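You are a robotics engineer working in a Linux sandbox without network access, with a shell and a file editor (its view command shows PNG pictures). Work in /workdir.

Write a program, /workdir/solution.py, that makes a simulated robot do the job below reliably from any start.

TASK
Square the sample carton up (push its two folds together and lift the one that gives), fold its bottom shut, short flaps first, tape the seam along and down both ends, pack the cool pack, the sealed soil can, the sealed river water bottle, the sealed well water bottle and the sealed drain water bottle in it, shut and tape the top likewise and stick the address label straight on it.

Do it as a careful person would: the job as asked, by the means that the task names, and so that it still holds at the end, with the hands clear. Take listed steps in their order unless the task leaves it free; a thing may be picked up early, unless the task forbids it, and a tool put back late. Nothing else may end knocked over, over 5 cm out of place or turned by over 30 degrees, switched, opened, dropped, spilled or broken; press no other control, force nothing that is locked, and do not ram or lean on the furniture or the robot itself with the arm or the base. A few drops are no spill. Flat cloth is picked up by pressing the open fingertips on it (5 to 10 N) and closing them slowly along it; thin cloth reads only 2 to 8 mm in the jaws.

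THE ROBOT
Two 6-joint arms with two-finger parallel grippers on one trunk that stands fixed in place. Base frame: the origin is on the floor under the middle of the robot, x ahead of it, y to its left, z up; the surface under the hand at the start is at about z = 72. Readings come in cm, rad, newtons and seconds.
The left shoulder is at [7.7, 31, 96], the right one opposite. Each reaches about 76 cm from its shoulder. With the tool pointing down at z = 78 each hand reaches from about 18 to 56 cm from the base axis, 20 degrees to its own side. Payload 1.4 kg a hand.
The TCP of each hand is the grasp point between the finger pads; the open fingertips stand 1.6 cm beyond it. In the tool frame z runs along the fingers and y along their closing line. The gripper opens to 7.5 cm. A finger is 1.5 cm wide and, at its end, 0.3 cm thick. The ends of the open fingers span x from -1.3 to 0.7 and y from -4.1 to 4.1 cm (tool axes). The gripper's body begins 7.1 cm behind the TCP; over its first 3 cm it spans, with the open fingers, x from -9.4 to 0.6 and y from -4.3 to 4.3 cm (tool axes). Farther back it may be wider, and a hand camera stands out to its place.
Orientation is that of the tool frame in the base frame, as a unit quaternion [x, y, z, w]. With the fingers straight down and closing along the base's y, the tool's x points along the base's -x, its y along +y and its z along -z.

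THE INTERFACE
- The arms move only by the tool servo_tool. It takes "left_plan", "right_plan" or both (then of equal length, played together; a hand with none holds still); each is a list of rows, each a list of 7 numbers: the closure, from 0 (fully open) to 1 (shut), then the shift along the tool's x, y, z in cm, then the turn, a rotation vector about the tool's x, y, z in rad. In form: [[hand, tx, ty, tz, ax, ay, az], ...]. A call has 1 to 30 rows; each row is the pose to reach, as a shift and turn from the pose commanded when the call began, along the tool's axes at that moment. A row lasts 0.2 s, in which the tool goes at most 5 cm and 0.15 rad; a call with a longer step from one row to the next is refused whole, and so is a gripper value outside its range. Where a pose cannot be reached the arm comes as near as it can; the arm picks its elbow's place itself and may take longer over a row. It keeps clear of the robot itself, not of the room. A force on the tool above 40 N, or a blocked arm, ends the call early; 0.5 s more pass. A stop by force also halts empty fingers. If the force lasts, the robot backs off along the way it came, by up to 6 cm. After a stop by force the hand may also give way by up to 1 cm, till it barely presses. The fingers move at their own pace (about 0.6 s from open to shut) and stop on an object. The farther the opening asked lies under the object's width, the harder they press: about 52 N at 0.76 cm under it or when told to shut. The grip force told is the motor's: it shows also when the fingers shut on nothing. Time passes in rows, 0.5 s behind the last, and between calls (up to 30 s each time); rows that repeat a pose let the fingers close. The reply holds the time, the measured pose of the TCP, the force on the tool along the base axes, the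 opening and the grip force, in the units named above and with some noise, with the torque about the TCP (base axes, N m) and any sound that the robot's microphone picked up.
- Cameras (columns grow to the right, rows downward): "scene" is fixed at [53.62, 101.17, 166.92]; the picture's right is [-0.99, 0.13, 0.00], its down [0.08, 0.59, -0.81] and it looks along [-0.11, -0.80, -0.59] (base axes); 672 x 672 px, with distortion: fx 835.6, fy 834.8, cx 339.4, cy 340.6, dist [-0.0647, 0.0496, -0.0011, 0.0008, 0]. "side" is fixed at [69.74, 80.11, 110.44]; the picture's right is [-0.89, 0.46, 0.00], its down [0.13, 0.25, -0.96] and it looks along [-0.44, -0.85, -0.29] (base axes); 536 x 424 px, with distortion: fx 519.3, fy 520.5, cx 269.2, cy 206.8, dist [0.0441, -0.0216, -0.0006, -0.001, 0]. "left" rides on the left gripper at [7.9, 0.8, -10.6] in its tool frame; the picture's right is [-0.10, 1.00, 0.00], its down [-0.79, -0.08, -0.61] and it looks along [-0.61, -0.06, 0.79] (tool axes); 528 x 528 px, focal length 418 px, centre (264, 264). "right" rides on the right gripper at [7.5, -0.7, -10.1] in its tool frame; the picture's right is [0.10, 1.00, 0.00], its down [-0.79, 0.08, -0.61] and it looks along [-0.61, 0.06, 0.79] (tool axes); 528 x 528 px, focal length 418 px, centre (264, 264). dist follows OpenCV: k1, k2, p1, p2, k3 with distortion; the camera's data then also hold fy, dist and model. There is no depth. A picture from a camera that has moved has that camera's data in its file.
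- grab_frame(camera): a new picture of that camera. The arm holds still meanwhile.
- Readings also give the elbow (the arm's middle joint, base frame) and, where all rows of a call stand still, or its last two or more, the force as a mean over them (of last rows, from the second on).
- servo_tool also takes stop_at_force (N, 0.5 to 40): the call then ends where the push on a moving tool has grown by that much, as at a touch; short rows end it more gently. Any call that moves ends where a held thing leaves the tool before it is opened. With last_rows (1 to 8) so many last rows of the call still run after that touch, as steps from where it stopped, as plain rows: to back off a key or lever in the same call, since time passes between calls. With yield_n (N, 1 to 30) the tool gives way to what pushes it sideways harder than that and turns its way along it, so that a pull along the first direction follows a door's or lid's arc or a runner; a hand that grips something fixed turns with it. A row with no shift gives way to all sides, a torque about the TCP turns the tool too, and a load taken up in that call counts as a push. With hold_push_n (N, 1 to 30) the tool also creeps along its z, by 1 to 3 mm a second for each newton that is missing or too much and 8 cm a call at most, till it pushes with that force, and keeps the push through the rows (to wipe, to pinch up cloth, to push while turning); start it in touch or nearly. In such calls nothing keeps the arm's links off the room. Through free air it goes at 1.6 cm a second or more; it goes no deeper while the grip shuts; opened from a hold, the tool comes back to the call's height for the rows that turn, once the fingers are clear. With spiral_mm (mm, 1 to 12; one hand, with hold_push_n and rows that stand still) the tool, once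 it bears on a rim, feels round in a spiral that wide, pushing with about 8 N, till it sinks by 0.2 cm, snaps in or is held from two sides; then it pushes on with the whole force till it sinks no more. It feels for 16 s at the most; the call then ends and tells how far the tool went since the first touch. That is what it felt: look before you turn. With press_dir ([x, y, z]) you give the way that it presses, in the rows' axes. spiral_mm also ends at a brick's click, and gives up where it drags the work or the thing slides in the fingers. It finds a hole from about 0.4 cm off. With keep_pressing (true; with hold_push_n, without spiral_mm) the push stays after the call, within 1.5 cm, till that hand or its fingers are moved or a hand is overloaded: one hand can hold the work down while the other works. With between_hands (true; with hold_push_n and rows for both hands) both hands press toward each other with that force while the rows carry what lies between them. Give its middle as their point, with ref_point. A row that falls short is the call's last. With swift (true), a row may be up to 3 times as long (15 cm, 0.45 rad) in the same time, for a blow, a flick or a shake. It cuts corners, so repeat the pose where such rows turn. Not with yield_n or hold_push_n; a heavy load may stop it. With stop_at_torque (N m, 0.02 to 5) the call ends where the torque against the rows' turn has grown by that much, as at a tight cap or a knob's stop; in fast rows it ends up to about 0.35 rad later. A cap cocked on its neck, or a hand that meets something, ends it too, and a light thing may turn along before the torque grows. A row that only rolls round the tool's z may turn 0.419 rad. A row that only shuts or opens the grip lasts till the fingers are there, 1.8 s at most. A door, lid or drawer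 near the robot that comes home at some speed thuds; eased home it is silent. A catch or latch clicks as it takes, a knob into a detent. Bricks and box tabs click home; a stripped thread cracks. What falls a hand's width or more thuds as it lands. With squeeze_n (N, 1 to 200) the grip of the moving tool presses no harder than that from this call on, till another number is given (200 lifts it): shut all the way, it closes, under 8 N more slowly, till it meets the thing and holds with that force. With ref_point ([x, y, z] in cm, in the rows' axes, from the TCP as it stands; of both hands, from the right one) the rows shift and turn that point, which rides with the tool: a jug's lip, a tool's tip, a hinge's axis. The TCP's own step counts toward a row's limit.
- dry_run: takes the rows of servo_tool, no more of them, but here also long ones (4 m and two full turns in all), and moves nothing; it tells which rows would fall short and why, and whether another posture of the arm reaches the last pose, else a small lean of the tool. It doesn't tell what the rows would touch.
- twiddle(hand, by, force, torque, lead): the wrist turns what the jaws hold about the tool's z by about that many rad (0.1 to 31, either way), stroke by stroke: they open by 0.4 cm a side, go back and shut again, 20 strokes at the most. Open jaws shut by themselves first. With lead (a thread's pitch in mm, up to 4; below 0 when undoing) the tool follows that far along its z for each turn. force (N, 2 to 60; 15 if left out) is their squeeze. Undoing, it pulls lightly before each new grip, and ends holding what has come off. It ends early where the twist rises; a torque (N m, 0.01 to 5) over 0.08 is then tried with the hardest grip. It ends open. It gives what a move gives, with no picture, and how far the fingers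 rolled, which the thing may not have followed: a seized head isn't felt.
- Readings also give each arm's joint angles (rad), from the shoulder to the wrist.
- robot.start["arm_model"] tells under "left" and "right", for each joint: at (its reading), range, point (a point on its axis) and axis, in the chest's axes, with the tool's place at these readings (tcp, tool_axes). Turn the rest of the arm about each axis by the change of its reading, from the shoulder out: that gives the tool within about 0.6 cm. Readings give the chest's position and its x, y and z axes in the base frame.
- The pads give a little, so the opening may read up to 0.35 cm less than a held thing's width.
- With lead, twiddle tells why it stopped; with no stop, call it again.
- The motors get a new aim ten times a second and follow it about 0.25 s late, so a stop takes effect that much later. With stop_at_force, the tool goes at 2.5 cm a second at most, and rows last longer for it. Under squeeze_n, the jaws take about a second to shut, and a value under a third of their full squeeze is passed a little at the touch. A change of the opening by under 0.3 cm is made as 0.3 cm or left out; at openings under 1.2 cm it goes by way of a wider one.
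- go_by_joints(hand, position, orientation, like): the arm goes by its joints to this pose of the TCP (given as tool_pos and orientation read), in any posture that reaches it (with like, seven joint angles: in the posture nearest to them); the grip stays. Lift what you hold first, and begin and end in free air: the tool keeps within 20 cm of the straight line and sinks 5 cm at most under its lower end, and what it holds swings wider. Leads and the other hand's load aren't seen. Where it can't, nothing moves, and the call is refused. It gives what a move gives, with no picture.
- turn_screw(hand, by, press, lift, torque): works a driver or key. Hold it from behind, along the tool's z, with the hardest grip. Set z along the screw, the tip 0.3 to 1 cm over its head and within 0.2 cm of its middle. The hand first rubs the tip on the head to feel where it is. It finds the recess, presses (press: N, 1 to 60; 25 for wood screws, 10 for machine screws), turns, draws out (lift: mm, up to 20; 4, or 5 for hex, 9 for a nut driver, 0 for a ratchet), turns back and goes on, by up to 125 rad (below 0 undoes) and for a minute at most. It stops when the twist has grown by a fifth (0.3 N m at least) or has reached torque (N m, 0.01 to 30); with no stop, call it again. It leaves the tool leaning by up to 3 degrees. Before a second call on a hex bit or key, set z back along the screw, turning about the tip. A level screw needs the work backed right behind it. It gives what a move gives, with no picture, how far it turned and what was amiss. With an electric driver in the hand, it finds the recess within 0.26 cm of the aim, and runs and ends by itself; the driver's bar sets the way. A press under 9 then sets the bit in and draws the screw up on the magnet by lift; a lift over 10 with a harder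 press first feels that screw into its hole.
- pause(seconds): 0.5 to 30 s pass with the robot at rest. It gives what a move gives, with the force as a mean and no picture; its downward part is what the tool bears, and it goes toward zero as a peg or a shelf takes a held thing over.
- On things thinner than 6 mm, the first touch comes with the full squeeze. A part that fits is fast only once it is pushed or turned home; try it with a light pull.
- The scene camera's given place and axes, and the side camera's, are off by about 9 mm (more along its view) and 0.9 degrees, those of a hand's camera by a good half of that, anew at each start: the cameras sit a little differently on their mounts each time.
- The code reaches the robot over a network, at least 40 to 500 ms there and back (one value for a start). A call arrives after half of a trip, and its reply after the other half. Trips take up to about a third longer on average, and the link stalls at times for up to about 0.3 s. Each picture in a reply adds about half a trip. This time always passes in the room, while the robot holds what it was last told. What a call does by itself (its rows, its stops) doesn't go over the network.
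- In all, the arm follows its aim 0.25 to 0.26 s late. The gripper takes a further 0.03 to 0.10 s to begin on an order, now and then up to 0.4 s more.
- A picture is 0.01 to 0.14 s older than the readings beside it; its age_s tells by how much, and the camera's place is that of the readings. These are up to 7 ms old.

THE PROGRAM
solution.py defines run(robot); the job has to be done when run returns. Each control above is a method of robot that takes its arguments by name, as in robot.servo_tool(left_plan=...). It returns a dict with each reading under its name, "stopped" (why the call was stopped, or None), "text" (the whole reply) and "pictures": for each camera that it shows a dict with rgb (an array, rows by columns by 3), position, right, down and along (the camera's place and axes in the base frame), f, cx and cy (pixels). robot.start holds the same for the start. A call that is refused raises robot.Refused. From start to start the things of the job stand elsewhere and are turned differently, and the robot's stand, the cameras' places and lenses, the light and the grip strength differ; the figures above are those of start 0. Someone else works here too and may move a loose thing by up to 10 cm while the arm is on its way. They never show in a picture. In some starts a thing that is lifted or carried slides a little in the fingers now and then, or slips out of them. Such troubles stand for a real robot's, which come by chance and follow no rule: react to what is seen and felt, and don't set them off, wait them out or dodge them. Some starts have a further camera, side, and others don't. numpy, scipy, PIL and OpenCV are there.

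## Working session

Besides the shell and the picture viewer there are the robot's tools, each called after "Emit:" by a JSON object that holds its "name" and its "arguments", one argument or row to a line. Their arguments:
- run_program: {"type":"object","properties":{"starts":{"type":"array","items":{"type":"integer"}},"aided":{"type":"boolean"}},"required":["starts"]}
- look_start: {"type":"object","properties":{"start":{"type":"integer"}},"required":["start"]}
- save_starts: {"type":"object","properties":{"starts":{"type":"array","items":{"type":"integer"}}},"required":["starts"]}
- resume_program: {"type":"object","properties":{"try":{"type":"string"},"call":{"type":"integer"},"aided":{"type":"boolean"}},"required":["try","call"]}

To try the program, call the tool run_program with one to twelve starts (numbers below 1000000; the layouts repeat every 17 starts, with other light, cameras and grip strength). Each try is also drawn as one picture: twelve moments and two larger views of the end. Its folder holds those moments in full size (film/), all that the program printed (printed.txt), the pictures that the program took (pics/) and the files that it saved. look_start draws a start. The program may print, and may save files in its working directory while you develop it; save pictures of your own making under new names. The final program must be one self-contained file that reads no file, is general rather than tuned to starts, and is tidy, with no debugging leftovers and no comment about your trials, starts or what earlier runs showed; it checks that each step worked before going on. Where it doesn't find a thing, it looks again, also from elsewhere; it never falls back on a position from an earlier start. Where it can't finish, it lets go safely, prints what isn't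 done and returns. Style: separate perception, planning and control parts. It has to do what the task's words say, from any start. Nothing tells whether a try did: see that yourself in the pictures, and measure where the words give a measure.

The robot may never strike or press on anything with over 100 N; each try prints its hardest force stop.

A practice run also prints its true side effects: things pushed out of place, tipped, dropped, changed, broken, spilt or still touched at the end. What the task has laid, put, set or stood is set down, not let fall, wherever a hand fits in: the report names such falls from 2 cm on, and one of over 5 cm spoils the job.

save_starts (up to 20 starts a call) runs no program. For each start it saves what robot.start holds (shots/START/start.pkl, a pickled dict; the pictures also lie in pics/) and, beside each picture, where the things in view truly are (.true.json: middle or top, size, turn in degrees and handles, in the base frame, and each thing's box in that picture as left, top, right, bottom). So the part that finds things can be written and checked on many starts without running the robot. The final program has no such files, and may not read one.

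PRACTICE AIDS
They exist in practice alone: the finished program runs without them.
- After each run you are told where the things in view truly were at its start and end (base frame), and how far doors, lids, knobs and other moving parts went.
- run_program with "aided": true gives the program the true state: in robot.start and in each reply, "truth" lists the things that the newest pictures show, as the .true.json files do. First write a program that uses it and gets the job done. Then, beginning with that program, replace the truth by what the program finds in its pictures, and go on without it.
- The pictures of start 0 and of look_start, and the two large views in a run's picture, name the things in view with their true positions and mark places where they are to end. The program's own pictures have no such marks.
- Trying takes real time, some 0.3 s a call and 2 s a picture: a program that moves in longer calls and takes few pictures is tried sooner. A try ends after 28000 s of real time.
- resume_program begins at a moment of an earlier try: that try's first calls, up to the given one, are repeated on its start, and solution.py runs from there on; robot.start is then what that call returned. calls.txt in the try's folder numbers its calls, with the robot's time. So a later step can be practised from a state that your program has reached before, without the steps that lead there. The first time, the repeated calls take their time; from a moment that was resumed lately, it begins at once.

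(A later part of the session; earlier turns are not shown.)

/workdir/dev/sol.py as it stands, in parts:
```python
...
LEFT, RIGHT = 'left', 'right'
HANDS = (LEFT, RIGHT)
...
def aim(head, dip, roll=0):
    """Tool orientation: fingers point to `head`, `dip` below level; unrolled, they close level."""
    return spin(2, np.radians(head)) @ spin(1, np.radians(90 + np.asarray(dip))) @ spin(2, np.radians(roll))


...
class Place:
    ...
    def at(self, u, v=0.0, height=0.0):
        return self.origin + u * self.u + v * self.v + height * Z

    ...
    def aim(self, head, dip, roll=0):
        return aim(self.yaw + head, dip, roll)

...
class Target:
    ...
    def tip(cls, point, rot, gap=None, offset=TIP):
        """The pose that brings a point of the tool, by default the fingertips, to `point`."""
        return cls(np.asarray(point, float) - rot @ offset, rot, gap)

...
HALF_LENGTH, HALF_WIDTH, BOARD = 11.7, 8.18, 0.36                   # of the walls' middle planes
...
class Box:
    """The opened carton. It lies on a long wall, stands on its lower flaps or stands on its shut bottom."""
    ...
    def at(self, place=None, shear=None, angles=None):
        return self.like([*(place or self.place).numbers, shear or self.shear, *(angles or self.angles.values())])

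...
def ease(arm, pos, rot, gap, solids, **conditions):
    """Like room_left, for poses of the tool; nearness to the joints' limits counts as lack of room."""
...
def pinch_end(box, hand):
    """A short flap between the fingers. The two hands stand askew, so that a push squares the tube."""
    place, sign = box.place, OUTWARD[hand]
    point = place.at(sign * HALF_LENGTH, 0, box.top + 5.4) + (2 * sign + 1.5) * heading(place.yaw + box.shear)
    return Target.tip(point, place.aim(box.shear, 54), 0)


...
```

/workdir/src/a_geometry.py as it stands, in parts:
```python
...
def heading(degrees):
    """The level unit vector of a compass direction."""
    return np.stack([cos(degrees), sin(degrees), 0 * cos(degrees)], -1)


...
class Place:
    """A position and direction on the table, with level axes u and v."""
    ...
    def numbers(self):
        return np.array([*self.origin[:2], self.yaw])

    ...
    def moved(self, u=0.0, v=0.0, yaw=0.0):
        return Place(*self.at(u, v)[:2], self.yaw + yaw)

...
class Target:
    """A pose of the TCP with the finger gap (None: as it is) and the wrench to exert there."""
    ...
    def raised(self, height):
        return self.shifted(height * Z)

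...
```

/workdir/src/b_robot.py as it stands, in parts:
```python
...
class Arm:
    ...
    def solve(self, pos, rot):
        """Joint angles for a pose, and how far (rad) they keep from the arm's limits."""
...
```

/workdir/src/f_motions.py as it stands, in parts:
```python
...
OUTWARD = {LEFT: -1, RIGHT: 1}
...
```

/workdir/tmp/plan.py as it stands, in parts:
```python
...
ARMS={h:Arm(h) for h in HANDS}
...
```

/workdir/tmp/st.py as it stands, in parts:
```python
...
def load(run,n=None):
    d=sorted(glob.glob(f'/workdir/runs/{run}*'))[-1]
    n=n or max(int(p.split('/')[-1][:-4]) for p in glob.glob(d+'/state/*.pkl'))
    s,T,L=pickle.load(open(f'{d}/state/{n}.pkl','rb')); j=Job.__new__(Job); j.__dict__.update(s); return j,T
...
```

Emit:
{"name": "run_program", "arguments": {
  "starts": [2,3,7,14],
  "aided": true
}}

```text
start 2: the program ran to its end; ended at 648 s after 304 calls; force stops 1, the hardest at 40 N; side effects: pk gun was pushed out of place; picture: runs/108_start2/film.png
truly, at the start (base frame, cm): sample carton middle [33.2, -16.5, 72.2], turned -104.0 degrees; cool pack middle [47.6, 2.4, 73.2], turned 16.0 degrees; sample carton inside top [28.9, -15.4, 80.3], turned -104.0 degrees; sealed soil can middle [67.9, 14.2, 73.6], turned -102.0 degrees; sealed river water bottle middle [54.5, -6.1, 75.8], turned -73.0 degrees; sealed well water bottle middle [54.8, 12.8, 75.8], turned 154.0 degrees; sealed drain water bottle middle [60.1, -13.7, 75.8], turned -106.0 degrees; address label middle [67.8, -4.5, 79.5], turned -141.0 degrees; sample carton left wall middle [34.1, -13.1, 72.8], turned to 2.0 degrees (shut 90.0, open 0.0); sample carton left top flap middle [42.6, -15.2, 72.8], turned to 0.0 degrees (shut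 90.0, open 0.0); sample carton front top flap middle [42.1, -18.7, 72.2], turned to 0.0 degrees (shut 90.0, open 0.0); sample carton left bottom flap middle [25.6, -10.9, 72.8], turned to 0.0 degrees (shut 90.0, open 0.0); sample carton front bottom flap middle [24.4, -14.2, 72.2], turned to 0.0 degrees (shut 90.0, open 0.0); sample carton back wall middle [29.3, -32.0, 73.1], turned to 178.0 degrees (shut 90.0, open 0.0); sample carton back top flap middle [38.1, -34.2, 73.1], turned to 0.0 degrees (shut 90.0, open 0.0); sample carton back bottom flap middle [20.4, -29.7, 73.1], turned to 0.0 degrees (shut 90.0, open 0.0)
truly, at the end (base frame, cm): sample carton middle [36.3, -9.6, 85.1], turned -81.0 degrees; cool pack middle [59.5, 19.6, 73.2], turned -78.0 degrees; sample carton inside top [44.4, -8.3, 89.6], turned -81.0 degrees; sealed soil can middle [67.9, 14.2, 73.6], turned -102.0 degrees; sealed river water bottle middle [63.3, 4.1, 75.8], turned -93.0 degrees; sealed well water bottle middle [54.8, 12.8, 75.8], turned 154.0 degrees; sealed drain water bottle middle [65.9, -31.8, 75.8], turned -105.0 degrees; address label middle [67.8, -4.5, 79.5], turned -141.0 degrees; sample carton right bottom flap middle [44.7, -25.7, 93.9], turned to -0.7 degrees (shut 90.0, open 0.0); carton leaflet middle [37.5, -64.5, 85.3], turned -134.0 degrees; sample carton right wall middle [44.8, -25.6, 85.1], turned to 45.7 degrees (shut 90.0, open 0.0); sample carton back bottom flap middle [49.7, -18.7, 94.3], turned to 1.3 degrees (shut 90.0, open 0.0); red tape gun middle [10.7, -56.6, 74.9], turned -3.0 degrees; sample carton back wall middle [49.8, -18.7, 85.1], turned to 134.3 degrees (shut 90.0, open 0.0); sample carton right top flap middle [44.8, -25.6, 76.4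], turned to 1.2 degrees (shut 90.0, open 0.0); sample carton front bottom flap middle [36.3, -9.6, 94.3], turned to 0.9 degrees (shut 90.0, open 0.0)
truly, parts that move: sample carton left wall turns from 90 (shut) to 0 (open) degrees: 2 at the start, 2 to 111.5 on the way, 45.7 at the end; sample carton left top flap turns from 90 (shut) to 0 (open) degrees: 0 at the start, -1.3 to 0.8 on the way, -1.3 at the end; sample carton front top flap turns from 90 (shut) to 0 (open) degrees: 0 at the start, 0 to 1.4 on the way, 1.1 at the end; sample carton left bottom flap turns from 90 (shut) to 0 (open) degrees: 0 at the start, 0 to 0.9 on the way, 0.6 at the end; sample carton front bottom flap turns from 90 (shut) to 0 (open) degrees: 0 at the start, 0 to 1.1 on the way, 0.9 at the end; sample carton back wall turns from 90 (shut) to 0 (open) degrees: 178 at the start, 68.5 to 178 on the way, 134.3 at the end; sample carton back top flap turns from 90 (shut) to 0 (open) degrees: 0 at the start, 0 to 0.2 on the way, 0.2 at the end; sample carton back bottom flap turns from 90 (shut) to 0 (open) degrees: 0 at the start, -4 to 4.6 on the way, 1.3 at the end

start 3: the program ran to its end; ended at 426 s after 183 calls; force stops 0; side effects: pk gun was pushed out of place; picture: runs/108_start3/film.png
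truly, at the start (base frame, cm): sample carton middle [24.7, -11.0, 72.2], turned -143.0 degrees; cool pack middle [38.9, 5.0, 73.2], turned 77.0 degrees; sample carton inside top [22.0, -7.4, 80.3], turned -143.0 degrees; sealed soil can middle [51.6, 17.6, 73.6], turned -55.0 degrees; sealed river water bottle middle [50.0, -3.5, 75.8], turned 24.0 degrees; sealed well water bottle middle [56.8, 5.3, 75.8], turned -70.0 degrees; sealed drain water bottle middle [64.6, 8.0, 75.8], turned -101.0 degrees; address label middle [56.8, -11.4, 79.5], turned -133.0 degrees; sample carton left top flap middle [32.7, -15.9, 72.8], turned to 0.0 degrees (shut 90.0, open 0.0); sample carton front top flap middle [30.1, -18.3, 72.2], turned to 0.0 degrees (shut 90.0, open 0.0); sample carton left wall middle [27.5, -8.9, 72.8], turned to 2.0 degrees (shut 90.0, open 0.0); sample carton back top flap middle [17.3, -27.9, 73.1], turned to 0.0 degrees (shut 90.0, open 0.0); sample carton left bottom flap middle [22.2, -1.9, 72.8], turned to 0.0 degrees (shut 90.0, open 0.0); label feeder middle [58.7, -13.2, 75.7], turned -133.0 degrees; sample carton front bottom flap middle [19.2, -3.7, 72.2], turned to 0.0 degrees (shut 90.0, open 0.0); sample carton back wall middle [11.8, -20.6, 73.1], turned to 178.0 degrees (shut 90.0, open 0.0)
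truly, at the end (base frame, cm): sample carton middle [32.5, -21.9, 85.1], turned -59.0 degrees; cool pack middle [66.1, -30.5, 73.2], turned 41.0 degrees; sample carton inside top [39.5, -17.7, 89.6], turned -59.0 degrees; sealed soil can middle [51.6, 17.6, 73.6], turned -55.0 degrees; sealed river water bottle middle [57.2, 15.1, 75.8], turned 64.0 degrees; sealed well water bottle middle [61.0, 1.0, 75.8], turned -90.0 degrees; sealed drain water bottle middle [64.6, 8.0, 75.8], turned -101.0 degrees; address label middle [56.8, -11.4, 79.5], turned -133.0 degrees; sample carton right bottom flap middle [46.5, -31.6, 93.9], turned to -0.0 degrees (shut 90.0, open 0.0); sample carton front bottom flap middle [32.5, -21.9, 94.3], turned to 0.1 degrees (shut 90.0, open 0.0); carton leaflet middle [28.0, -60.6, 85.3], turned -135.0 degrees; sample carton right wall middle [46.5, -31.6, 85.1], turned to 61.7 degrees (shut 90.0, open 0.0); sample carton back bottom flap middle [48.7, -21.1, 94.3], turned to 1.5 degrees (shut 90.0, open 0.0); sample carton right top flap middle [46.5, -31.5, 76.4], turned to 0.9 degrees (shut 90.0, open 0.0); sample carton back wall middle [48.8, -21.0, 85.1], turned to 118.3 degrees (shut 90.0, open 0.0); sample carton left bottom flap middle [34.8, -11.4, 93.9], turned to 0.4 degrees (shut 90.0, open 0.0)
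truly, parts that move: sample carton left top flap turns from 90 (shut) to 0 (open) degrees: 0 at the start, -1.4 to 0 on the way, -1.4 at the end; sample carton front top flap turns from 90 (shut) to 0 (open) degrees: 0 at the start, 0 to 0.2 on the way, 0.2 at the end; sample carton left wall turns from 90 (shut) to 0 (open) degrees: 2 at the start, 2 to 122.1 on the way, 61.7 at the end; sample carton back top flap turns from 90 (shut) to 0 (open) degrees: 0 at the start, -1.7 to 0.7 on the way, -1.2 at the end; sample carton left bottom flap turns from 90 (shut) to 0 (open) degrees: 0 at the start, 0 to 0.4 on the way, 0.4 at the end; sample carton front bottom flap turns from 90 (shut) to 0 (open) degrees: 0 at the start, -0.1 to 0.1 on the way, 0.1 at the end; sample carton back wall turns from 90 (shut) to 0 (open) degrees: 178 at the start, 57.9 to 178 on the way, 118.3 at the end; sample carton back bottom flap turns from 90 (shut) to 0 (open) degrees: 0 at the start, -8.3 to 2.9 on the way, 1.5 at the end

start 7: the program ran to its end; ended at 502 s after 212 calls; force stops 0; side effects: pk gun was pushed out of place; picture: runs/108_start7/film.png
truly, at the start (base frame, cm): sample carton middle [36.3, 14.1, 72.2], turned -70.0 degrees; cool pack middle [31.0, 35.9, 73.2], turned -28.0 degrees; sample carton inside top [32.1, 12.6, 80.3], turned -70.0 degrees; sealed soil can middle [43.6, 46.7, 73.6], turned -84.0 degrees; sealed river water bottle middle [56.0, 19.3, 75.8], turned 133.0 degrees; sealed well water bottle middle [48.2, 33.5, 75.8], turned 167.0 degrees; sealed drain water bottle middle [55.4, 54.7, 75.8], turned 44.0 degrees; address label middle [58.8, 42.0, 79.5], turned -82.0 degrees; red tape gun middle [44.2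, -27.6, 74.9], turned 10.0 degrees; sample carton right bottom flap middle [34.6, -7.2, 72.5], turned to -0.0 degrees (shut 90.0, open 0.0); sample carton back bottom flap middle [33.1, -4.0, 73.1], turned to 0.0 degrees (shut 90.0, open 0.0); sample carton right wall middle [42.9, -4.3, 72.5], turned to 2.0 degrees (shut 90.0, open 0.0); sample carton back wall middle [41.7, -1.0, 73.1], turned to 178.0 degrees (shut 90.0, open 0.0)
truly, at the end (base frame, cm): sample carton middle [31.1, -9.2, 85.1], turned -60.0 degrees; cool pack middle [31.0, 35.9, 73.2], turned -28.0 degrees; sample carton inside top [38.1, -5.1, 89.6], turned -60.0 degrees; sealed soil can middle [43.6, 46.7, 73.6], turned -84.0 degrees; sealed river water bottle middle [59.4, 21.7, 75.8], turned 134.0 degrees; sealed well water bottle middle [48.2, 33.5, 75.8], turned 167.0 degrees; sealed drain water bottle middle [55.4, 54.7, 75.8], turned 44.0 degrees; address label middle [58.8, 42.0, 79.5], turned -82.0 degrees; sample carton right bottom flap middle [45.0, -19.7, 93.9], turned to 0.1 degrees (shut 90.0, open 0.0); red tape gun middle [44.6, -36.7, 74.9], turned 39.0 degrees; sample carton right wall middle [45.0, -19.7, 85.1], turned to 56.1 degrees (shut 90.0, open 0.0); vial carrier middle [46.8, -71.5, 75.3], turned -87.0 degrees
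truly, parts that move: sample carton right bottom flap turns from 90 (shut) to 0 (open) degrees: -0 at the start, -0.8 to 0.7 on the way, 0.1 at the end; sample carton back bottom flap turns from 90 (shut) to 0 (open) degrees: 0 at the start, -5.9 to 4.6 on the way, 1.1 at the end; sample carton right wall turns from 90 (shut) to 0 (open) degrees: 2 at the start, 2 to 120.8 on the way, 56.1 at the end; sample carton back wall turns from 90 (shut) to 0 (open) degrees: 178 at the start, 59.2 to 178 on the way, 123.9 at the end; sample carton left top flap turns from 90 (shut) to 0 (open) degrees: 0 at the start, -0.6 to 0 on the way, -0.6 at the end; sample carton front top flap turns from 90 (shut) to 0 (open) degrees: 0 at the start, 0 to 1.7 on the way, 1.3 at the end; sample carton left wall turns from 90 (shut) to 0 (open) degrees: 2 at the start, 2 to 120.8 on the way, 56.1 at the end; sample carton left bottom flap turns from 90 (shut) to 0 (open) degrees: 0 at the start, 0 to 1.7 on the way, 1.2 at the end

start 14: the program ran to its end; ended at 657 s after 260 calls; force stops 0; side effects: pk gun was pushed out of place; picture: runs/108_start14/film.png
truly, at the start (base frame, cm): sample carton middle [40.2, -4.4, 72.2], turned -128.0 degrees; cool pack middle [51.7, 11.2, 73.2], turned -14.0 degrees; sample carton inside top [36.7, -1.7, 80.3], turned -128.0 degrees; sealed soil can middle [66.8, 9.0, 73.6], turned 129.0 degrees; sealed river water bottle middle [61.5, 3.1, 75.8], turned -127.0 degrees; sealed well water bottle middle [69.4, 21.5, 75.8], turned 56.0 degrees; sealed drain water bottle middle [60.2, 20.8, 75.8], turned -73.0 degrees; address label middle [67.0, -9.7, 79.5], turned -141.0 degrees; sample carton back wall middle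 [30.3, -17.0, 73.1], turned to 178.0 degrees (shut 90.0, open 0.0); sample carton back bottom flap middle [23.1, -11.4, 73.1], turned to 0.0 degrees (shut 90.0, open 0.0); sample carton back top flap middle [37.5, -22.7, 73.1], turned to 0.0 degrees (shut 90.0, open 0.0); sample carton front bottom flap middle [33.0, 1.2, 72.2], turned to 0.0 degrees (shut 90.0, open 0.0); sample carton left wall middle [42.3, -1.7, 72.8], turned to 2.0 degrees (shut 90.0, open 0.0); sample carton left bottom flap middle [35.4, 3.7, 72.8], turned to 0.0 degrees (shut 90.0, open 0.0); sample carton front top flap middle [47.4, -10.1, 72.2], turned to 0.0 degrees (shut 90.0, open 0.0); sample carton left top flap middle [49.2, -7.1, 72.8], turned to 0.0 degrees (shut 90.0, open 0.0)
truly, at the end (base frame, cm): sample carton middle [33.8, -15.6, 85.1], turned -57.0 degrees; cool pack middle [71.0, -29.6, 73.2], turned 0.0 degrees; sample carton inside top [40.7, -11.1, 89.6], turned -57.0 degrees; sealed soil can middle [66.8, 9.0, 73.6], turned 129.0 degrees; sealed river water bottle middle [65.3, 4.0, 75.8], turned -115.0 degrees; sealed well water bottle middle [69.4, 21.5, 75.8], turned 56.0 degrees; sealed drain water bottle middle [60.2, 20.8, 75.8], turned -73.0 degrees; address label middle [67.0, -9.7, 79.5], turned -141.0 degrees; sample carton right bottom flap middle [48.2, -26.5, 93.9], turned to -0.1 degrees (shut 90.0, open 0.0); carton leaflet middle [46.8, -56.1, 85.3], turned -133.0 degrees; sample carton right wall middle [48.2, -26.4, 85.1], turned to 48.6 degrees (shut 90.0, open 0.0); sample carton front bottom flap middle [33.8, -15.7, 94.3], turned to -0.5 degrees (shut 90.0, open 0.0); sample carton back bottom flap middle [50.1, -17.6, 94.3], turned to -1.3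 degrees (shut 90.0, open 0.0); red tape gun middle [11.5, -51.0, 74.9], turned -1.0 degrees; sample carton back wall middle [50.0, -17.7, 85.1], turned to 131.4 degrees (shut 90.0, open 0.0); sample carton right top flap middle [48.2, -26.4, 76.4], turned to 0.0 degrees (shut 90.0, open 0.0)
truly, parts that move: sample carton back wall turns from 90 (shut) to 0 (open) degrees: 178 at the start, 64.2 to 178 on the way, 131.4 at the end; sample carton back bottom flap turns from 90 (shut) to 0 (open) degrees: 0 at the start, -1.3 to 0.9 on the way, -1.3 at the end; sample carton back top flap turns from 90 (shut) to 0 (open) degrees: 0 at the start, -1.2 to 0 on the way, -0.5 at the end; sample carton front bottom flap turns from 90 (shut) to 0 (open) degrees: 0 at the start, -0.6 to 0.1 on the way, -0.5 at the end; sample carton left wall turns from 90 (shut) to 0 (open) degrees: 2 at the start, 2 to 115.8 on the way, 48.6 at the end; sample carton left bottom flap turns from 90 (shut) to 0 (open) degrees: 0 at the start, 0 to 2.1 on the way, 1.2 at the end; sample carton front top flap turns from 90 (shut) to 0 (open) degrees: 0 at the start, 0 to 1.5 on the way, 1.2 at the end; sample carton left top flap turns from 90 (shut) to 0 (open) degrees: 0 at the start, -1 to 0 on the way, -1 at the end
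```

```bash
cd /workdir; dev/summ 108; grep -h "^{" runs/108*/log.txt | cut -c1-330; dev/lq 108_start3 26 170
```

```text
--- 108_start14: 1@43 2@98 3@140 4@170 4@250 end@260 
MOVED tape gun 0.33657407760620117 [-1.2  0.4 -4. ]
Setback while trying to stand it up: the flap is not in the fingers
MOVED river water bottle 1.0 [3.8 1.5 0. ]
Setback while trying to fold the short bottom flaps: a way is out of reach
Setback while trying to fold the short bottom flaps: a way is out of reach
Setback while trying to fold the short bottom flaps: a way is out of reach
Setback while trying to fold the short bottom flaps: a way is out of reach
== checkpoint 250 4 fold the short bottom flaps FAILED cpu=3 t=634
Not done: fold the short bottom flaps; fold the long bottom flaps; tape the bottom; turn the box over; pack the samples; fold the short top flaps; fol
--- 108_start2: 1@44 2@143 3@184 4@215 4@294 end@304 
Setback while trying to make room: stopped in row 1 (right hand): the force on the tool passed its limit at 40 N (the readings are from after the stop
Trying again: the cool pack is not in the fingers
Setback while trying to stand it up: stopped in row 16 (right hand): the held thing left the tool; the commanded pose is now the measured one
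Setback while trying to fold the short bottom flaps: a way is out of reach
Setback while trying to fold the short bottom flaps: a way is out of reach
Setback while trying to fold the short bottom flaps: a way is out of reach
Setback while trying to fold the short bottom flaps: a way is out of reach
== checkpoint 294 4 fold the short bottom flaps FAILED cpu=3 t=629
Not done: fold the short bottom flaps; fold the long bottom flaps; tape the bottom; turn the box over; pack the samples; fold the short top flaps; fol
--- 108_start3: 1@44 2@99 3@136 4@149 4@178 end@183 
Setback while trying to fold the short bottom flaps: a pose is out of reach
Setback while trying to fold the short bottom flaps: a pose is out of reach
Setback while trying to fold the short bottom flaps: a pose is out of reach
Setback while trying to fold the short bottom flaps: a pose is out of reach
== checkpoint 178 4 fold the short bottom flaps FAILED cpu=2 t=416
Not done: fold the short bottom flaps; fold the long bottom flaps; tape the bottom; turn the box over; pack the samples; fold the short top flaps; fol
--- 108_start7: 1@44 2@74 3@112 4@127 4@202 end@212 
Setback while trying to fold the short bottom flaps: a way is out of reach
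Setback while trying to fold the short bottom flaps: a way is out of reach
Setback while trying to fold the short bottom flaps: a way is out of reach
Setback while trying to fold the short bottom flaps: a way is out of reach
== checkpoint 202 4 fold the short bottom flaps FAILED cpu=3 t=483
Not done: fold the short bottom flaps; fold the long bottom flaps; tape the bottom; turn the box over; pack the samples; fold the short top flaps; fol
{'leafl': [0.83, 0.67], 'carto': [0.96, 0.78], 'addre': [0.71, 0.95], 'tape ': [0.67, 0.57], 'river': [0.95, 1.01], 'well ': [0.93, 0.95], 'drain': [0.96, 0.97], 'cool ': [0.76, 0.94], 'soil ': [0.83, 0.78]} 0.6747597545215163
{'leafl': [0.83, 0.78], 'carto': [0.98, 0.96], 'addre': [0.77, 0.93], 'tape ': [0.74, 0.66], 'river': [0.97, 0.91], 'well ': [0.96, 0.97], 'drain': [0.96, 0.92], 'cool ': [0.8, 0.96], 'soil ': [0.73, 0.8]} 0.7695642423131643
{'leafl': [0.86, 0.78], 'carto': [0.61, 0.95], 'addre': [0.77, 0.89], 'tape ': [0.64, 0.75], 'river': [0.98, 0.87], 'well ': [0.98, 0.92], 'drain': [0.97, 0.96], 'cool ': [0.85, 0.66], 'soil ': [0.95, 0.9]} 0.6071976752844688
{'leafl': [0.84, 0.66], 'carto': [0.98, 1.01], 'addre': [0.45, 0.79], 'tape ': [0.67, 0.56], 'river': [0.93, 0.99], 'well ': [0.96, 0.95], 'drain': [0.9, 0.78], 'cool ': [0.74, 1.07], 'soil ': [0.92, 0.8]} 0.7705310024277581
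== checkpoint 136 3 square the carton up  cpu=2 t=340
   T [44.3, -2.9, 81.2] yaw -108 tilt 45 | Bw=130 Lw=50
   T [44.9, -3.1, 81.8] yaw -108 tilt 50 |
   T [44.8, -2.7, 81.9] yaw -105 tilt 51 | Bb=-8 Bt=-2 Bw=132 Lw=48
   T [31.0, -22.8, 85.0] yaw -59 tilt 83 | Bb=3 Bw=118 Lw=62
   T [31.3, -22.6, 85.1] yaw -59 tilt 84 |
   T [32.5, -21.9, 85.1] yaw -59 tilt 90 |
   box  [ 41.3 -22.1 -60.3  63.1  -0.8   6.    2.8  -0.1] err [ 0.6 -0.6 -1.3  1.  -0.8  4.5  2.4 -0.2] (np.float64(1.01628664495114), 2)
   off cool [-0.1 -1.5 -1. ] river[ 0.8 -1.1  0. ] well [ 1. -1.  0.]
== checkpoint 149 4 stand it up  cpu=1 t=369
   T [32.5, -21.9, 85.1] yaw -59 tilt 90 | Rw=62
Setback while trying to fold the short bottom flaps: a pose is out of reach
#153 let_go:3149 L 45,12,84 e0.1,-0.0,0.1 a0 g0.0 | R 37,-51,111 e-0.1,-0.1,-0.2 a0 g7.5 
   box  [ 41.2 -22.  -60.4  62.6  -0.4   1.6   0.2  -0.7] err [ 0.5 -0.6 -1.4  0.5 -0.4  0.1 -0.2 -0.8] (np.float64(0.8192771084337349), 2)
Setback while trying to fold the short bottom flaps: a pose is out of reach
#162 let_go:3149 L 37,0,117 e0.1,-0.0,-0.4 a1 g7.5 | R 37,-51,111 e-0.1,-0.2,-0.1 a0 g7.5 
   box  [ 41.1 -22.1 -59.7  63.1   0.3   1.6  -0.7   0.4] err [ 0.5 -0.6 -0.7  nan  0.3  0.1 -1.1  0.3] (np.float64(0.7934508816120907), 2)
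Setback while trying to fold the short bottom flaps: a pose is out of reach
#171 let_go:3149 L 32,2,120 e-0.0,-0.1,-0.3 a1 g7.5 | R 37,-51,111 e-0.0,-0.3,-0.1 a0 g7.5 
   box  [ 41.2 -22.  -60.2  63.3   0.6   1.1  -1.8   0.2] err [ 0.5 -0.5 -1.2  nan  0.6 -0.4 -2.2  0.1] (np.float64(0.8936708860759494), 2)
Setback while trying to fold the short bottom flaps: a pose is out of reach
   off cool [-0.1 -1.5 -1. ] river[ 0.8 -1.1  0. ] well [ 1. -1.  0.]
== checkpoint 178 4 fold the short bottom flaps FAILED cpu=2 t=416
#180 let_go:3149 L 32,-2,124 e0.1,-0.1,-0.1 a0 g7.5 | R 37,-51,111 e-0.0,-0.3,-0.0 a0 g7.5 
Not done: fold the short bottom flaps; fold the long bottom flaps; tape the bottom; turn the box over; pack the samples; fold the short top flaps; fold the long top flaps
== checkpoint 183 end t=425
```

```bash
cd /workdir; grep -h "^F " runs/108*/log.txt; grep -B7 -m1 "a way is out" runs/108_start7/log.txt | cut -c1-170; sed -n '/^def plan_work/,/^def plan_layout/p;/^def plan_raising/,/^def /p' src/g_layout.py; sed -n '/^WORK_MOTIONS\|^def rate_work/,/^def /p' src/g_layout.py | head -5; grep -n "^def \|^[A-Z_]* =" src/g_layout.py; cat tmp/st.py
```

```text
F [ 40. -14. -93.] W [ 42. -16. -60.] gun [ 11.1 -51.4 359.8] [ 14.6 -47.8 323.9]
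F [  40.  -20. -105.] W [ 42. -16. -60.] gun [ 11.  -56.5 357.3] [ 12.  -50.6 325.5]
F [  37.  -12. -105.] W [ 42. -20. -60.] gun [ -1.7 -52.1 352.4] [  1.3 -47.9 325.1]
F [  41.5   -2.  -105. ] W [ 40. -10. -60.] gun [ 45.5 -36.   40. ] [ 44.8 -26.8  11.6]
== checkpoint 127 4 stand it up  cpu=1 t=335
#129 approach:2227 L 33,1,102 e-0.2,-0.2,0.0 a0 g5.0 
#130 approach:2227 R 47,-20,102 e-0.0,0.1,-0.1 a0 g5.0 
#131 approach:2227 R 49,-20,102 e-0.0,0.0,-0.2 a1 g5.0 
#135 hold_square:2662 L 33,1,96 e-0.2,-0.2,-0.5 a0 g5.0 | R 49,-20,96 e-0.1,0.1,-0.4 a1 g5.0 
#136 hold_square:2663 L 33,1,96 e-0.1,-0.0,-0.5 a1 g0.3 | R 49,-20,96 e-0.0,-0.1,-0.5 a1 g0.3 
   T [31.1, -8.4, 85.1] yaw -60 tilt 90 | Lb=2
Setback while trying to fold the short bottom flaps: a way is out of reach
def plan_work(world, arms):
    """Places for folding and taping, best first, each with its merit and the spheres it needs free."""
    fixtures = world.fixtures()
    foot, floor = patch((-12, 12), (-8.4, 8.4), 3.0, 2.6), patch((-12.5, 12.5), (-12.5, 9), 3.0, 2.6)
    places = [Place(*numbers) for numbers in grid(np.arange(38, 55, 2), np.arange(-28, 5, 2), (-38, -45, -52, -60))]
    places = [place for place in places if world.table.inset(place.world(floor)).min() > 0
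              and clearance(place.world(floor), 0.0, fixtures) > 1.5
              and clearance(place.world(foot), 0.0, world.gun.solids(world.gun_home)) > -0.8]
    box, rooms = Box(HOME, 90), np.full(len(places), 3.0)
    turning = [(motion, {'work': swing_of(box)}) for motion in TURN_OVER.values()]
    for subject, steps in ((box.upright(), [(REACH_IN, {})] + box_steps(box.upright())), (box, box_steps(box) + turning),
                           ((after_swing(HOME), box.upright()), [(RAISE_BOX[RIGHT], {})])):
        for motion, conditions in steps:
            if places:
                rooms = np.minimum(rooms, motion.rate(arms[motion.hand], subject, fixtures, places, **conditions)[1])
                places, rooms = [place for place, room in zip(places, rooms) if room > -1], rooms[rooms > -1]
    plans = []
    for place, room in zip(places, rooms):
        for taped in (box.at(place), box.at(place).upright()):
            room = min(room, PIN_DOWN.rate(arms[LEFT], taped, fixtures, other=taping_spheres(arms[RIGHT], taped))[1][0])
        zone = np.vstack([as_spheres(place.world(floor), BERTH), TURN_OVER[LEFT].sweep(box.at(place), (0, 22, 0)),
                          TURN_OVER[RIGHT].sweep(box.at(place), (50, 45, 30))])
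        plans.append((min(room, 2) + 0.2 * room - 0.4 * len(in_the_way(world, zone)), place, zone))
    return sorted(plans, key=lambda plan: -plan[0])


def slide_path(world, goal):
    """Places for the flat carton on its way to a goal, or None."""
    start, outline = world.carton.place.moved(8), border((-19.6, 19.6), (-FLAT_SIDE, FLAT_SIDE), 0.6)
    end, best = goal.moved(8), (0.1, None)
    for early, bulge in itertools.product((1, 2, 0.5), (ZERO, 5 * start.v, -5 * start.v, -5 * start.u)):
        middles = [Place(*(start.toward(end, share).origin + 4 * share * (1 - share) * bulge)[:2],
                         start.toward(end, share ** early).yaw) for share in np.linspace(0, 1, 9)]
        rooms = clearance(np.array([middle.world(outline) for middle in middles]), 0.0, world.fixtures() + TRUNK)
        room = min(1.5, (rooms + np.linspace(1, 0, 9) ** 4)[1:].min())
        if room > best[0] + 0.2 and world.table.inset(np.array([middle.origin for middle in middles])).min() > 5:
            best = room, [middle.moved(-8) for middle in middles]
    return best[1]


def plan_slide(world, arms, places, solids):
    """The ways of two fingertips, far apart, that press on the flat carton and lead it through these places."""
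    spots = grid(np.arange(-9, 27, 7), (-10.5, 0, 10.5), [1.0])
    tips, styles = np.stack([place.world(spots) for place in places], 1), grid((0, 30, -30), (70, 55), (0, 60, -60))
    spot, rooms, rots, spheres = np.arange(len(spots)).repeat(3), {}, {}, {}
    for hand, arm in arms.items():
        head, dip, roll = styles.T[:, None, :, None]
        rot = aim(bearing(tips - arm.base)[:, None] + head, dip, roll)
        room = ease(arm, (tips[:, None] - rot @ TIP)[:, :, ::2], rot[:, :, ::2], 0, solids).min(-1)
        merit = np.minimum(room, 3) - np.linspace(0, 0.3, len(styles))
        style = (merit.reshape(len(spots), 3, -1).argmax(-1) + np.arange(3) * len(styles) // 3).ravel()
        rots[hand], rooms[hand] = rot[spot, style], np.minimum(room[spot, style], world.table.inset(tips).min(1)[spot])
        spheres[hand] = arm.spheres(arm.solve(tips[spot] - rots[hand] @ TIP, rots[hand])[0][:, ::4])
    room, span = np.minimum(rooms[LEFT][:, None], rooms[RIGHT]), norm(spots[spot][:, None] - spots[spot])
    left, right = np.nonzero((room > 0.3) & (span > 12))
    room = np.minimum(room[left, right], separation(spheres[LEFT][left], WIDE_RADII, spheres[RIGHT][right], WIDE_RADII).min(-1) - 2)
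    if not np.any(room > 0.3):
        return None
    best = np.where(room > 0.3, np.minimum(room, 2.5) + np.minimum(span[left, right], 26) / 6, 0).argmax()
    return {hand: [Target.tip(tip, rot, 0) for tip, rot in zip(tips[spot[index]], rots[hand][index])]
            for hand, index in ((LEFT, left[best]), (RIGHT, right[best]))}


def tube_sweep(lying, standing):
    """Points of the tube on its way from lying to standing."""
    corners = lying.place.local(np.vstack(lying.pieces())) - FLAT_SIDE * Y
    corners = np.vstack([corners, (corners[:, None] + corners[::5]).reshape(-1, 3)[::7] / 2])
    stages = [(lying, 0, 0), (lying, 24, 0)] + carry_stages(lying, standing)
    return np.vstack([box.place.world(corners @ spin(0, math.radians(tilt)) + FLAT_SIDE * Y)
                      for box, tilt, _ in stages + [(stages[-1][0], 90, 0)]])


def plan_raising(world, arms, lying, work, solids):
def plan_raising(world, arms, lying, work, solids):
    """How to stand the lying tube up at the work place: the room, the hand, its style and the standing tube."""
    """How to stand the lying tube up at the work place: the room, the hand, its style and the standing tube."""
    best = (-np.inf,)
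    best = (-np.inf,)
    for twist in (0, -15, -30):
    for twist in (0, -15, -30):
        standing = Box(work.moved(yaw=twist), lying.shear)
        standing = Box(work.moved(yaw=twist), lying.shear)
        room = min(3, clearance(tube_sweep(lying, standing), 0.0, solids + TRUNK) + 1,
        room = min(3, clearance(tube_sweep(lying, standing), 0.0, solids + TRUNK) + 1,
                   *(Motion(hand, lambda box: [pinch_end(box, hand).opened(5).raised(up) for up in (0, 5)])
                   *(Motion(hand, lambda box: [pinch_end(box, hand).opened(5).raised(up) for up in (0, 5)])
                     .rate(arms[hand], standing, solids)[1][0] for hand in HANDS))
                     .rate(arms[hand], standing, solids)[1][0] for hand in HANDS))
        for hand in HANDS:
        for hand in HANDS:
            (style,), (ease_of_arm,) = RAISE_BOX[hand].rate(arms[hand], (lying, standing), solids)
            (style,), (ease_of_arm,) = RAISE_BOX[hand].rate(arms[hand], (lying, standing), solids)
            if min(room, ease_of_arm) > best[0] + 0.2:
            if min(room, ease_of_arm) > best[0] + 0.2:
                best = min(room, ease_of_arm), hand, style, standing
                best = min(room, ease_of_arm), hand, style, standing
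    return best
    return best




def raising_zone(lying, hand, style, standing):
def raising_zone(lying, hand, style, standing):
    return np.vstack([as_spheres(tube_sweep(lying, standing), BERTH), FORK_FLAP[hand].sweep(lying, style)])


def plan_squaring(world, arms, work, zone):
    """The place for squaring the carton up, with its merit and all spheres that have to be free."""
    fixtures, sheet = world.fixtures(), patch(FLAT_ENDS, (-FLAT_SIDE, FLAT_SIDE), 0.6, 3.0)
    tips = np.array([[FLAT_ENDS[0] - 3, 0, 0], [FLAT_ENDS[1] + 3, 0, 0], [0, FLAT_SIDE, 0]])
    places = [world.carton.place] + [Place(*numbers).moved(-8) for numbers in grid(
        np.arange(28, 54, 1.5), np.arange(-32, 16, 2), np.arange(-135, -44, 6))]
    places = [place for place in places if world.table.inset(place.world(tips)).min() > 2
              and world.table.inset(place.world(sheet)).min() > -6 and place.world(sheet)[:, 0].min() > 16.7
              and clearance(place.world(sheet), 0.0, fixtures) > 1]
    if not places:
        return None
    ratings = [motion.rate(arms[motion.hand], HOME, fixtures, places) for motion in (STOP_FOLD, LIFT_FOLD)]
    rooms = np.minimum(np.minimum(ratings[0][1], ratings[1][1]), np.maximum(
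        *(FORK_FLAP[hand].rate(arms[hand], Box(HOME.moved(DRIFT), TUBE_SHEAR, True), fixtures, places)[1] for hand in HANDS)))

    def merit(place, room, spheres):
        return (min(room, 2) + 0.2 * min(room, 3) - 0.4 * len(in_the_way(world, spheres))
                - place.distance(work) / 60 + 0.4 * (place is world.carton.place))

    plans = []
    for index in np.flatnonzero(rooms > 0.3):
        place = places[index]
        spheres = np.vstack([zone, as_spheres(place.moved(DRIFT).world(sheet), BERTH), STOP_FOLD.sweep(place, ratings[0][0][index]),
                             LIFT_FOLD.sweep(place, ratings[1][0][index])])
        plans.append((merit(place, rooms[index], spheres), place, rooms[index], spheres))
    best = None
    for bound, place, room, spheres in sorted(plans, key=lambda plan: -plan[0])[:40]:
        if best and best[0] >= bound:
            break
        lying = Box(place.moved(DRIFT), TUBE_SHEAR, True)
        raising, hand, style, standing = plan_raising(world, arms, lying, work, fixtures)
        path = slide_path(world, place) if raising > 0.3 else None
        if path and plan_slide(world, arms, path[:5], fixtures) and plan_slide(world, arms, path[4:], fixtures):
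            spheres = np.vstack([spheres, raising_zone(lying, hand, style, standing),
                                 *(as_spheres(stop.world(sheet), BERTH / 2) for stop in path[1:])])
            if not best or merit(place, min(room, raising), spheres) > best[0]:
                best = merit(place, min(room, raising), spheres), place, spheres
    return best


def plan_layout(world, arms):
3:TUBE_SHEAR = 49                          # about where the squared tube comes to rest when it is let go
4:DRIFT = -2.0                             # how far squaring up pushes the carton along its length
5:BERTH = 2.0                              # the further room that the moving carton gets from the items
8:def as_spheres(points, radius=0.0):
12:def room_for(spheres, solids):
16:def in_the_way(world, zone):
20:def all_but_flap(box, side):
24:def box_steps(box):
33:def plan_work(world, arms):
59:def slide_path(world, goal):
73:def plan_slide(world, arms, places, solids):
96:def tube_sweep(lying, standing):
105:def plan_raising(world, arms, lying, work, solids):
120:def raising_zone(lying, hand, style, standing):
124:def plan_squaring(world, arms, work, zone):
164:def plan_layout(world, arms):
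180:def plan_labelling(world, arms):
import sys,pickle,glob,time; sys.path.insert(0,'/workdir/dev')
import sol
from sol import *
from plan import why
np.set_printoptions(precision=1,suppress=True,linewidth=220)
def load(run,n=None):
    d=sorted(glob.glob(f'/workdir/runs/{run}*'))[-1]
    n=n or max(int(p.split('/')[-1][:-4]) for p in glob.glob(d+'/state/*.pkl'))
    s,T,L=pickle.load(open(f'{d}/state/{n}.pkl','rb')); j=Job.__new__(Job); j.__dict__.update(s); return j,T
import json
def picture(j,path,posture=None):
    d=json.load(open(path[:-4]+'.json')); d['rgb']=cv2.imread(path)[...,::-1]; name=path[:-4].split('_')[-1]
    class R:
        Refused=Exception
        def grab_frame(s,camera): return {'pictures':{camera:d},'text':''}
    j.hands.robot=R(); return j.eyes.take(name)
```

```bash
cd /workdir/tmp; sed -n '/^def box_steps/,/^def plan_work/p;/^def plan_layout/,/^def plan_lab/p' ../src/g_layout.py | grep -v '^$'; cat > h1.py <<'E'
from st import *
for run,n in (('108_start7',127),('108_start14',170),('108_start2',215),('108_start3',149),('092_start0',None)):
    j,T=load(run,n); w=j.world; box=w.carton if n else Box(j.work,60); W=j.work; print(run,box.numbers[:4],W.numbers)
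    for tag,b,up in [('now',box,6),('now',box,0)]+[((y,s),box.at(W.moved(yaw=y),s),0) for y,s in ((0,90),(-26,144))]:
        print('  ',tag,[(h[0],np.degrees(j.arms[h].solve(t.pos,t.rot)[0]).round().tolist(),round(20*float(j.arms[h].solve(t.pos,t.rot)[1]),1)) for h in HANDS for t in [pinch_end(b,h).raised(up)]])
E
python3 h1.py; grep -n "JOINT_LOW\b.*=\|JOINT_HIGH.*=" -A1 ../src/b_robot.py | head; grep -n "def leeway" -A6 ../src/b_robot.py
```

```text
def box_steps(box):
    """The motions at a standing box, each with what it has to keep clear of."""
    steps = [(motion, {}) for motion in (SKI_ON, *ROLL_LONG.values(), *SHUT_LONG.values())]
    steps += [(TAPE_SEAM, {'held': HELD_GUN.spheres})]
    for hand in HANDS:
        steps += [(FOLD_SHORT[hand], {'work': all_but_flap(box, END[hand])}), (BACK_WALL[hand], {'work': box.panels()})]
    return steps
def plan_work(world, arms):
def plan_layout(world, arms):
    """Where to square up, where to work, and the spheres that the items have to be clear of."""
    tried, best = [], None
    for merit, work, zone in plan_work(world, arms):
        if len(tried) < (2 if best else 6) and all(work.distance(other) > 4 for other in tried):
            tried.append(work)
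            squaring = plan_squaring(world, arms, work, zone)
            if squaring and (not best or merit + squaring[0] > best[0]):
                best = merit + squaring[0], squaring[1], work, squaring[2]
    if not best:
        raise Setback('no room to work in')
    return best[1:]
def plan_labelling(world, arms):
108_start7 [ 39.5  -8.9 -60.3  51.7] [ 40. -10. -60.]
   now [('l', [54.0, 9.0, 87.0, 57.0, 115.0, 39.0], 10.0), ('r', [18.0, 14.0, 81.0, 52.0, 105.0, 22.0], 11.8)]
   now [('l', [54.0, 8.0, 101.0, 44.0, 115.0, 39.0], 14.8), ('r', [18.0, 14.0, 95.0, 38.0, 105.0, 22.0], 16.6)]
   (0, 90) [('l', [57.0, 28.0, 72.0, 77.0, 126.0, 87.0], 3.1), ('r', [12.0, 14.0, 95.0, 36.0, 80.0, -14.0], 17.3)]
   (-26, 144) [('l', [50.0, 54.0, 29.0, 110.0, 124.0, 112.0], -8.2), ('r', [9.0, 7.0, 103.0, 45.0, 64.0, -43.0], 14.1)]
108_start14 [ 41.2 -16.6 -58.5  49.6] [ 42. -16. -60.]
   now [('l', [59.0, 27.0, 62.0, 66.0, 117.0, 44.0], 8.2), ('r', [6.0, 15.0, 80.0, 50.0, 99.0, 12.0], 14.2)]
   now [('l', [59.0, 25.0, 79.0, 51.0, 117.0, 44.0], 13.3), ('r', [6.0, 14.0, 95.0, 36.0, 99.0, 12.0], 19.0)]
   (0, 90) [('l', [59.0, 49.0, 38.0, 92.0, 126.0, 89.0], -1.1), ('r', [3.0, 17.0, 91.0, 39.0, 75.0, -22.0], 17.9)]
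   (-26, 144) [('l', [53.0, 65.0, 14.0, 116.0, 123.0, 115.0], -10.0), ('r', [-1.0, 11.0, 96.0, 52.0, 60.0, -54.0], 13.4)]
108_start2 [ 43.6 -13.5 -80.1  44.9] [ 42. -16. -60.]
   now [('l', [43.0, 20.0, 73.0, 51.0, 95.0, 6.0], 12.4), ('r', [11.0, 16.0, 78.0, 59.0, 115.0, 40.0], 9.5)]
   now [('l', [43.0, 20.0, 88.0, 37.0, 95.0, 6.0], 17.3), ('r', [11.0, 15.0, 93.0, 46.0, 115.0, 40.0], 14.4)]
   (0, 90) [('l', [59.0, 49.0, 38.0, 92.0, 126.0, 89.0], -2.2), ('r', [3.0, 17.0, 91.0, 39.0, 75.0, -22.0], 16.7)]
   (-26, 144) [('l', [53.0, 65.0, 14.0, 116.0, 123.0, 115.0], -10.5), ('r', [-1.0, 11.0, 96.0, 52.0, 60.0, -54.0], 12.2)]
108_start3 [ 41.3 -22.1 -60.3  63.1] [ 42. -20. -60.]
   now [('l', [63.0, 55.0, 14.0, 94.0, 122.0, 61.0], -3.3), ('r', [-4.0, 14.0, 82.0, 48.0, 86.0, -5.0], 13.3)]
   now [('l', [63.0, 46.0, 44.0, 73.0, 122.0, 61.0], 3.6), ('r', [-4.0, 13.0, 96.0, 35.0, 86.0, -5.0], 18.1)]
   (0, 90) [('l', [62.0, 63.0, 14.0, 105.0, 126.0, 92.0], -6.9), ('r', [-3.0, 17.0, 91.0, 41.0, 71.0, -28.0], 16.0)]
   (-26, 144) [('l', [55.0, 66.0, 14.0, 116.0, 123.0, 118.0], -16.2), ('r', [-8.0, 13.0, 94.0, 56.0, 58.0, -61.0], 10.6)]
092_start0 [ 42. -12. -60.  60.] [ 42. -12. -60.]
   now [('l', [55.0, 21.0, 70.0, 66.0, 119.0, 49.0], 7.4), ('r', [12.0, 17.0, 77.0, 50.0, 97.0, 9.0], 13.7)]
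   now [('l', [55.0, 20.0, 86.0, 52.0, 119.0, 49.0], 12.4), ('r', [12.0, 17.0, 92.0, 36.0, 97.0, 9.0], 18.5)]
   (0, 90) [('l', [57.0, 36.0, 61.0, 81.0, 126.0, 86.0], 2.2), ('r', [9.0, 17.0, 91.0, 38.0, 78.0, -17.0], 17.9)]
   (-26, 144) [('l', [50.0, 63.0, 14.0, 116.0, 124.0, 112.0], -10.0), ('r', [5.0, 11.0, 98.0, 48.0, 62.0, -47.0], 14.4)]
5:JOINT_LOW = np.array([-2.583, -1.536, 0.035, -1.536, 0.035, -2.059])
6:JOINT_HIGH = np.array([3.019, 2.059, 3.054, 1.536, 3.107, 2.059])
7-STIFFNESS = np.array([80, 80, 80, 10, 10, 10.0])                    # N m / rad
89:    def leeway(self, q):
90-        reading = q - self.offset
91-        return np.minimum(reading - JOINT_LOW, JOINT_HIGH - reading).min(-1)
92-
93-    def torques(self, q, wrench):
94-        """Joint torques (N m) that exert a wrench at the TCP."""
95-        points, axes, _, tool = self.chain(q)
```

```bash
cd /workdir/tmp; sed -n '/^def in_fork/,/^def fold_short/p' ../src/f_motions.py; cat > h2.py <<'E'
from plan import *
def pe(box,hand,dip,off=None,roll=0):
    place,sign=box.place,OUTWARD[hand]
    point=place.at(sign*HALF_LENGTH,0,box.top+5.4)+(2*sign+1.5*np.sign(90-dip))*heading(place.yaw+box.shear)
    return Target.tip(point,place.aim(box.shear,dip,roll),0)
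dips=(20,30,40,54,70,90,110,126,140,155)
print(dips)
for W in (Place(40,-10,-60),Place(42,-16,-60),Place(42,-20,-60),Place(42,-20,-75),Place(42,-20,-90)):
  for y,s in ((0,50),(0,90),(-26,135),(-45,135)):
    b=Box(W.moved(yaw=y),s)
    print(W.numbers,y,s,[round(float(max(ease(ARMS[LEFT],t.pos[None],t.rot[None],0,[])[0] for r in (0,180) for t in [pe(b,LEFT,d,roll=r)]))) for d in dips],'R',round(float(ease(ARMS[RIGHT],pe(b,RIGHT,54).pos[None],pe(b,RIGHT,54).rot[None],0,[])[0])))
E
python3 h2.py
```

```text
def in_fork(box, angle):
    """The left hand's outer finger on its short flap, whose edge stays between the fingers, and the way to push."""
    point, push = box.on_flap(LEFT_END, angle, 6.1, 0.5, 0.2)
    gap, tilt = np.interp(angle, (10, 22, 34, 46), (0, 2.5, 3.5, 3.8)), np.interp(angle, (22, 70), (0, 15))
    return Target.tip(point, turn(box.place.v, -tilt) @ box.place.aim(90, 55), gap, finger(1, gap)), push


def on_short_flap(box, hand, angle, head, roll, radius=6.2):
    """The shut fingertips on a short flap, and the way to push."""
    point, push = box.on_flap(END[hand], angle, radius, proud=0.5)
    rot = box.place.aim(END[hand] + 180 - OUTWARD[hand] * head, np.interp(angle, (0, 90, 110), (48, 66, 72)), roll)
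    return Target.tip(point, rot, 0), push


def fold_short(hand):
(20, 30, 40, 54, 70, 90, 110, 126, 140, 155)
[ 40. -10. -60.] 0 50 [5, 7, 10, 11, 9, 0, -9, -14, -17, -20] R 11
[ 40. -10. -60.] 0 90 [0, 3, 4, 5, 4, 2, 0, -3, -7, -13] R 11
[ 40. -10. -60.] -26 135 [-13, -8, -5, -2, -1, 0, 0, 0, -2, -6] R 11
[ 40. -10. -60.] -45 135 [6, 9, 8, 6, 4, -1, -8, -10, -13, -17] R 11
[ 42. -16. -60.] 0 50 [6, 8, 11, 11, 6, -6, -11, -15, -18, -22] R 11
[ 42. -16. -60.] 0 90 [-5, -2, 0, 0, 0, -3, -7, -9, -11, -14] R 11
[ 42. -16. -60.] -26 135 [-15, -12, -10, -8, -6, -6, -5, -6, -7, -9] R 11
[ 42. -16. -60.] -45 135 [3, 3, 2, 0, -4, -6, -10, -14, -18, -21] R 11
[ 42. -20. -60.] 0 50 [6, 8, 11, 11, 1, -5, -11, -15, -21, -26] R 11
[ 42. -20. -60.] 0 90 [-11, -8, -7, -6, -5, -6, -6, -8, -9, -13] R 11
[ 42. -20. -60.] -26 135 [-20, -18, -15, -13, -11, -9, -6, -5, -5, -7] R 11
[ 42. -20. -60.] -45 135 [-4, -4, -4, -6, -8, -12, -15, -18, -22, -25] R 11
[ 42. -20. -75.] 0 50 [8, 10, 11, 11, 1, -11, -13, -18, -26, -32] R 11
[ 42. -20. -75.] 0 90 [7, 9, 7, 6, 1, -6, -8, -13, -17, -22] R 11
[ 42. -20. -75.] -26 135 [-8, -7, -7, -8, -9, -11, -14, -16, -18, -22] R 11
[ 42. -20. -75.] -45 135 [8, 3, 2, 0, -6, -14, -21, -27, -32, -37] R 11
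[ 42. -20. -90.] 0 50 [11, 11, 11, 11, -1, -14, -19, -22, -30, -37] R 11
[ 42. -20. -90.] 0 90 [9, 11, 11, 5, -2, -6, -11, -19, -25, -30] R 11
[ 42. -20. -90.] -26 135 [5, 4, 2, -2, -7, -13, -19, -25, -29, -34] R 11
[ 42. -20. -90.] -45 135 [10, 8, 1, -5, -6, -17, -27, -35, -42, -47] R 9
```

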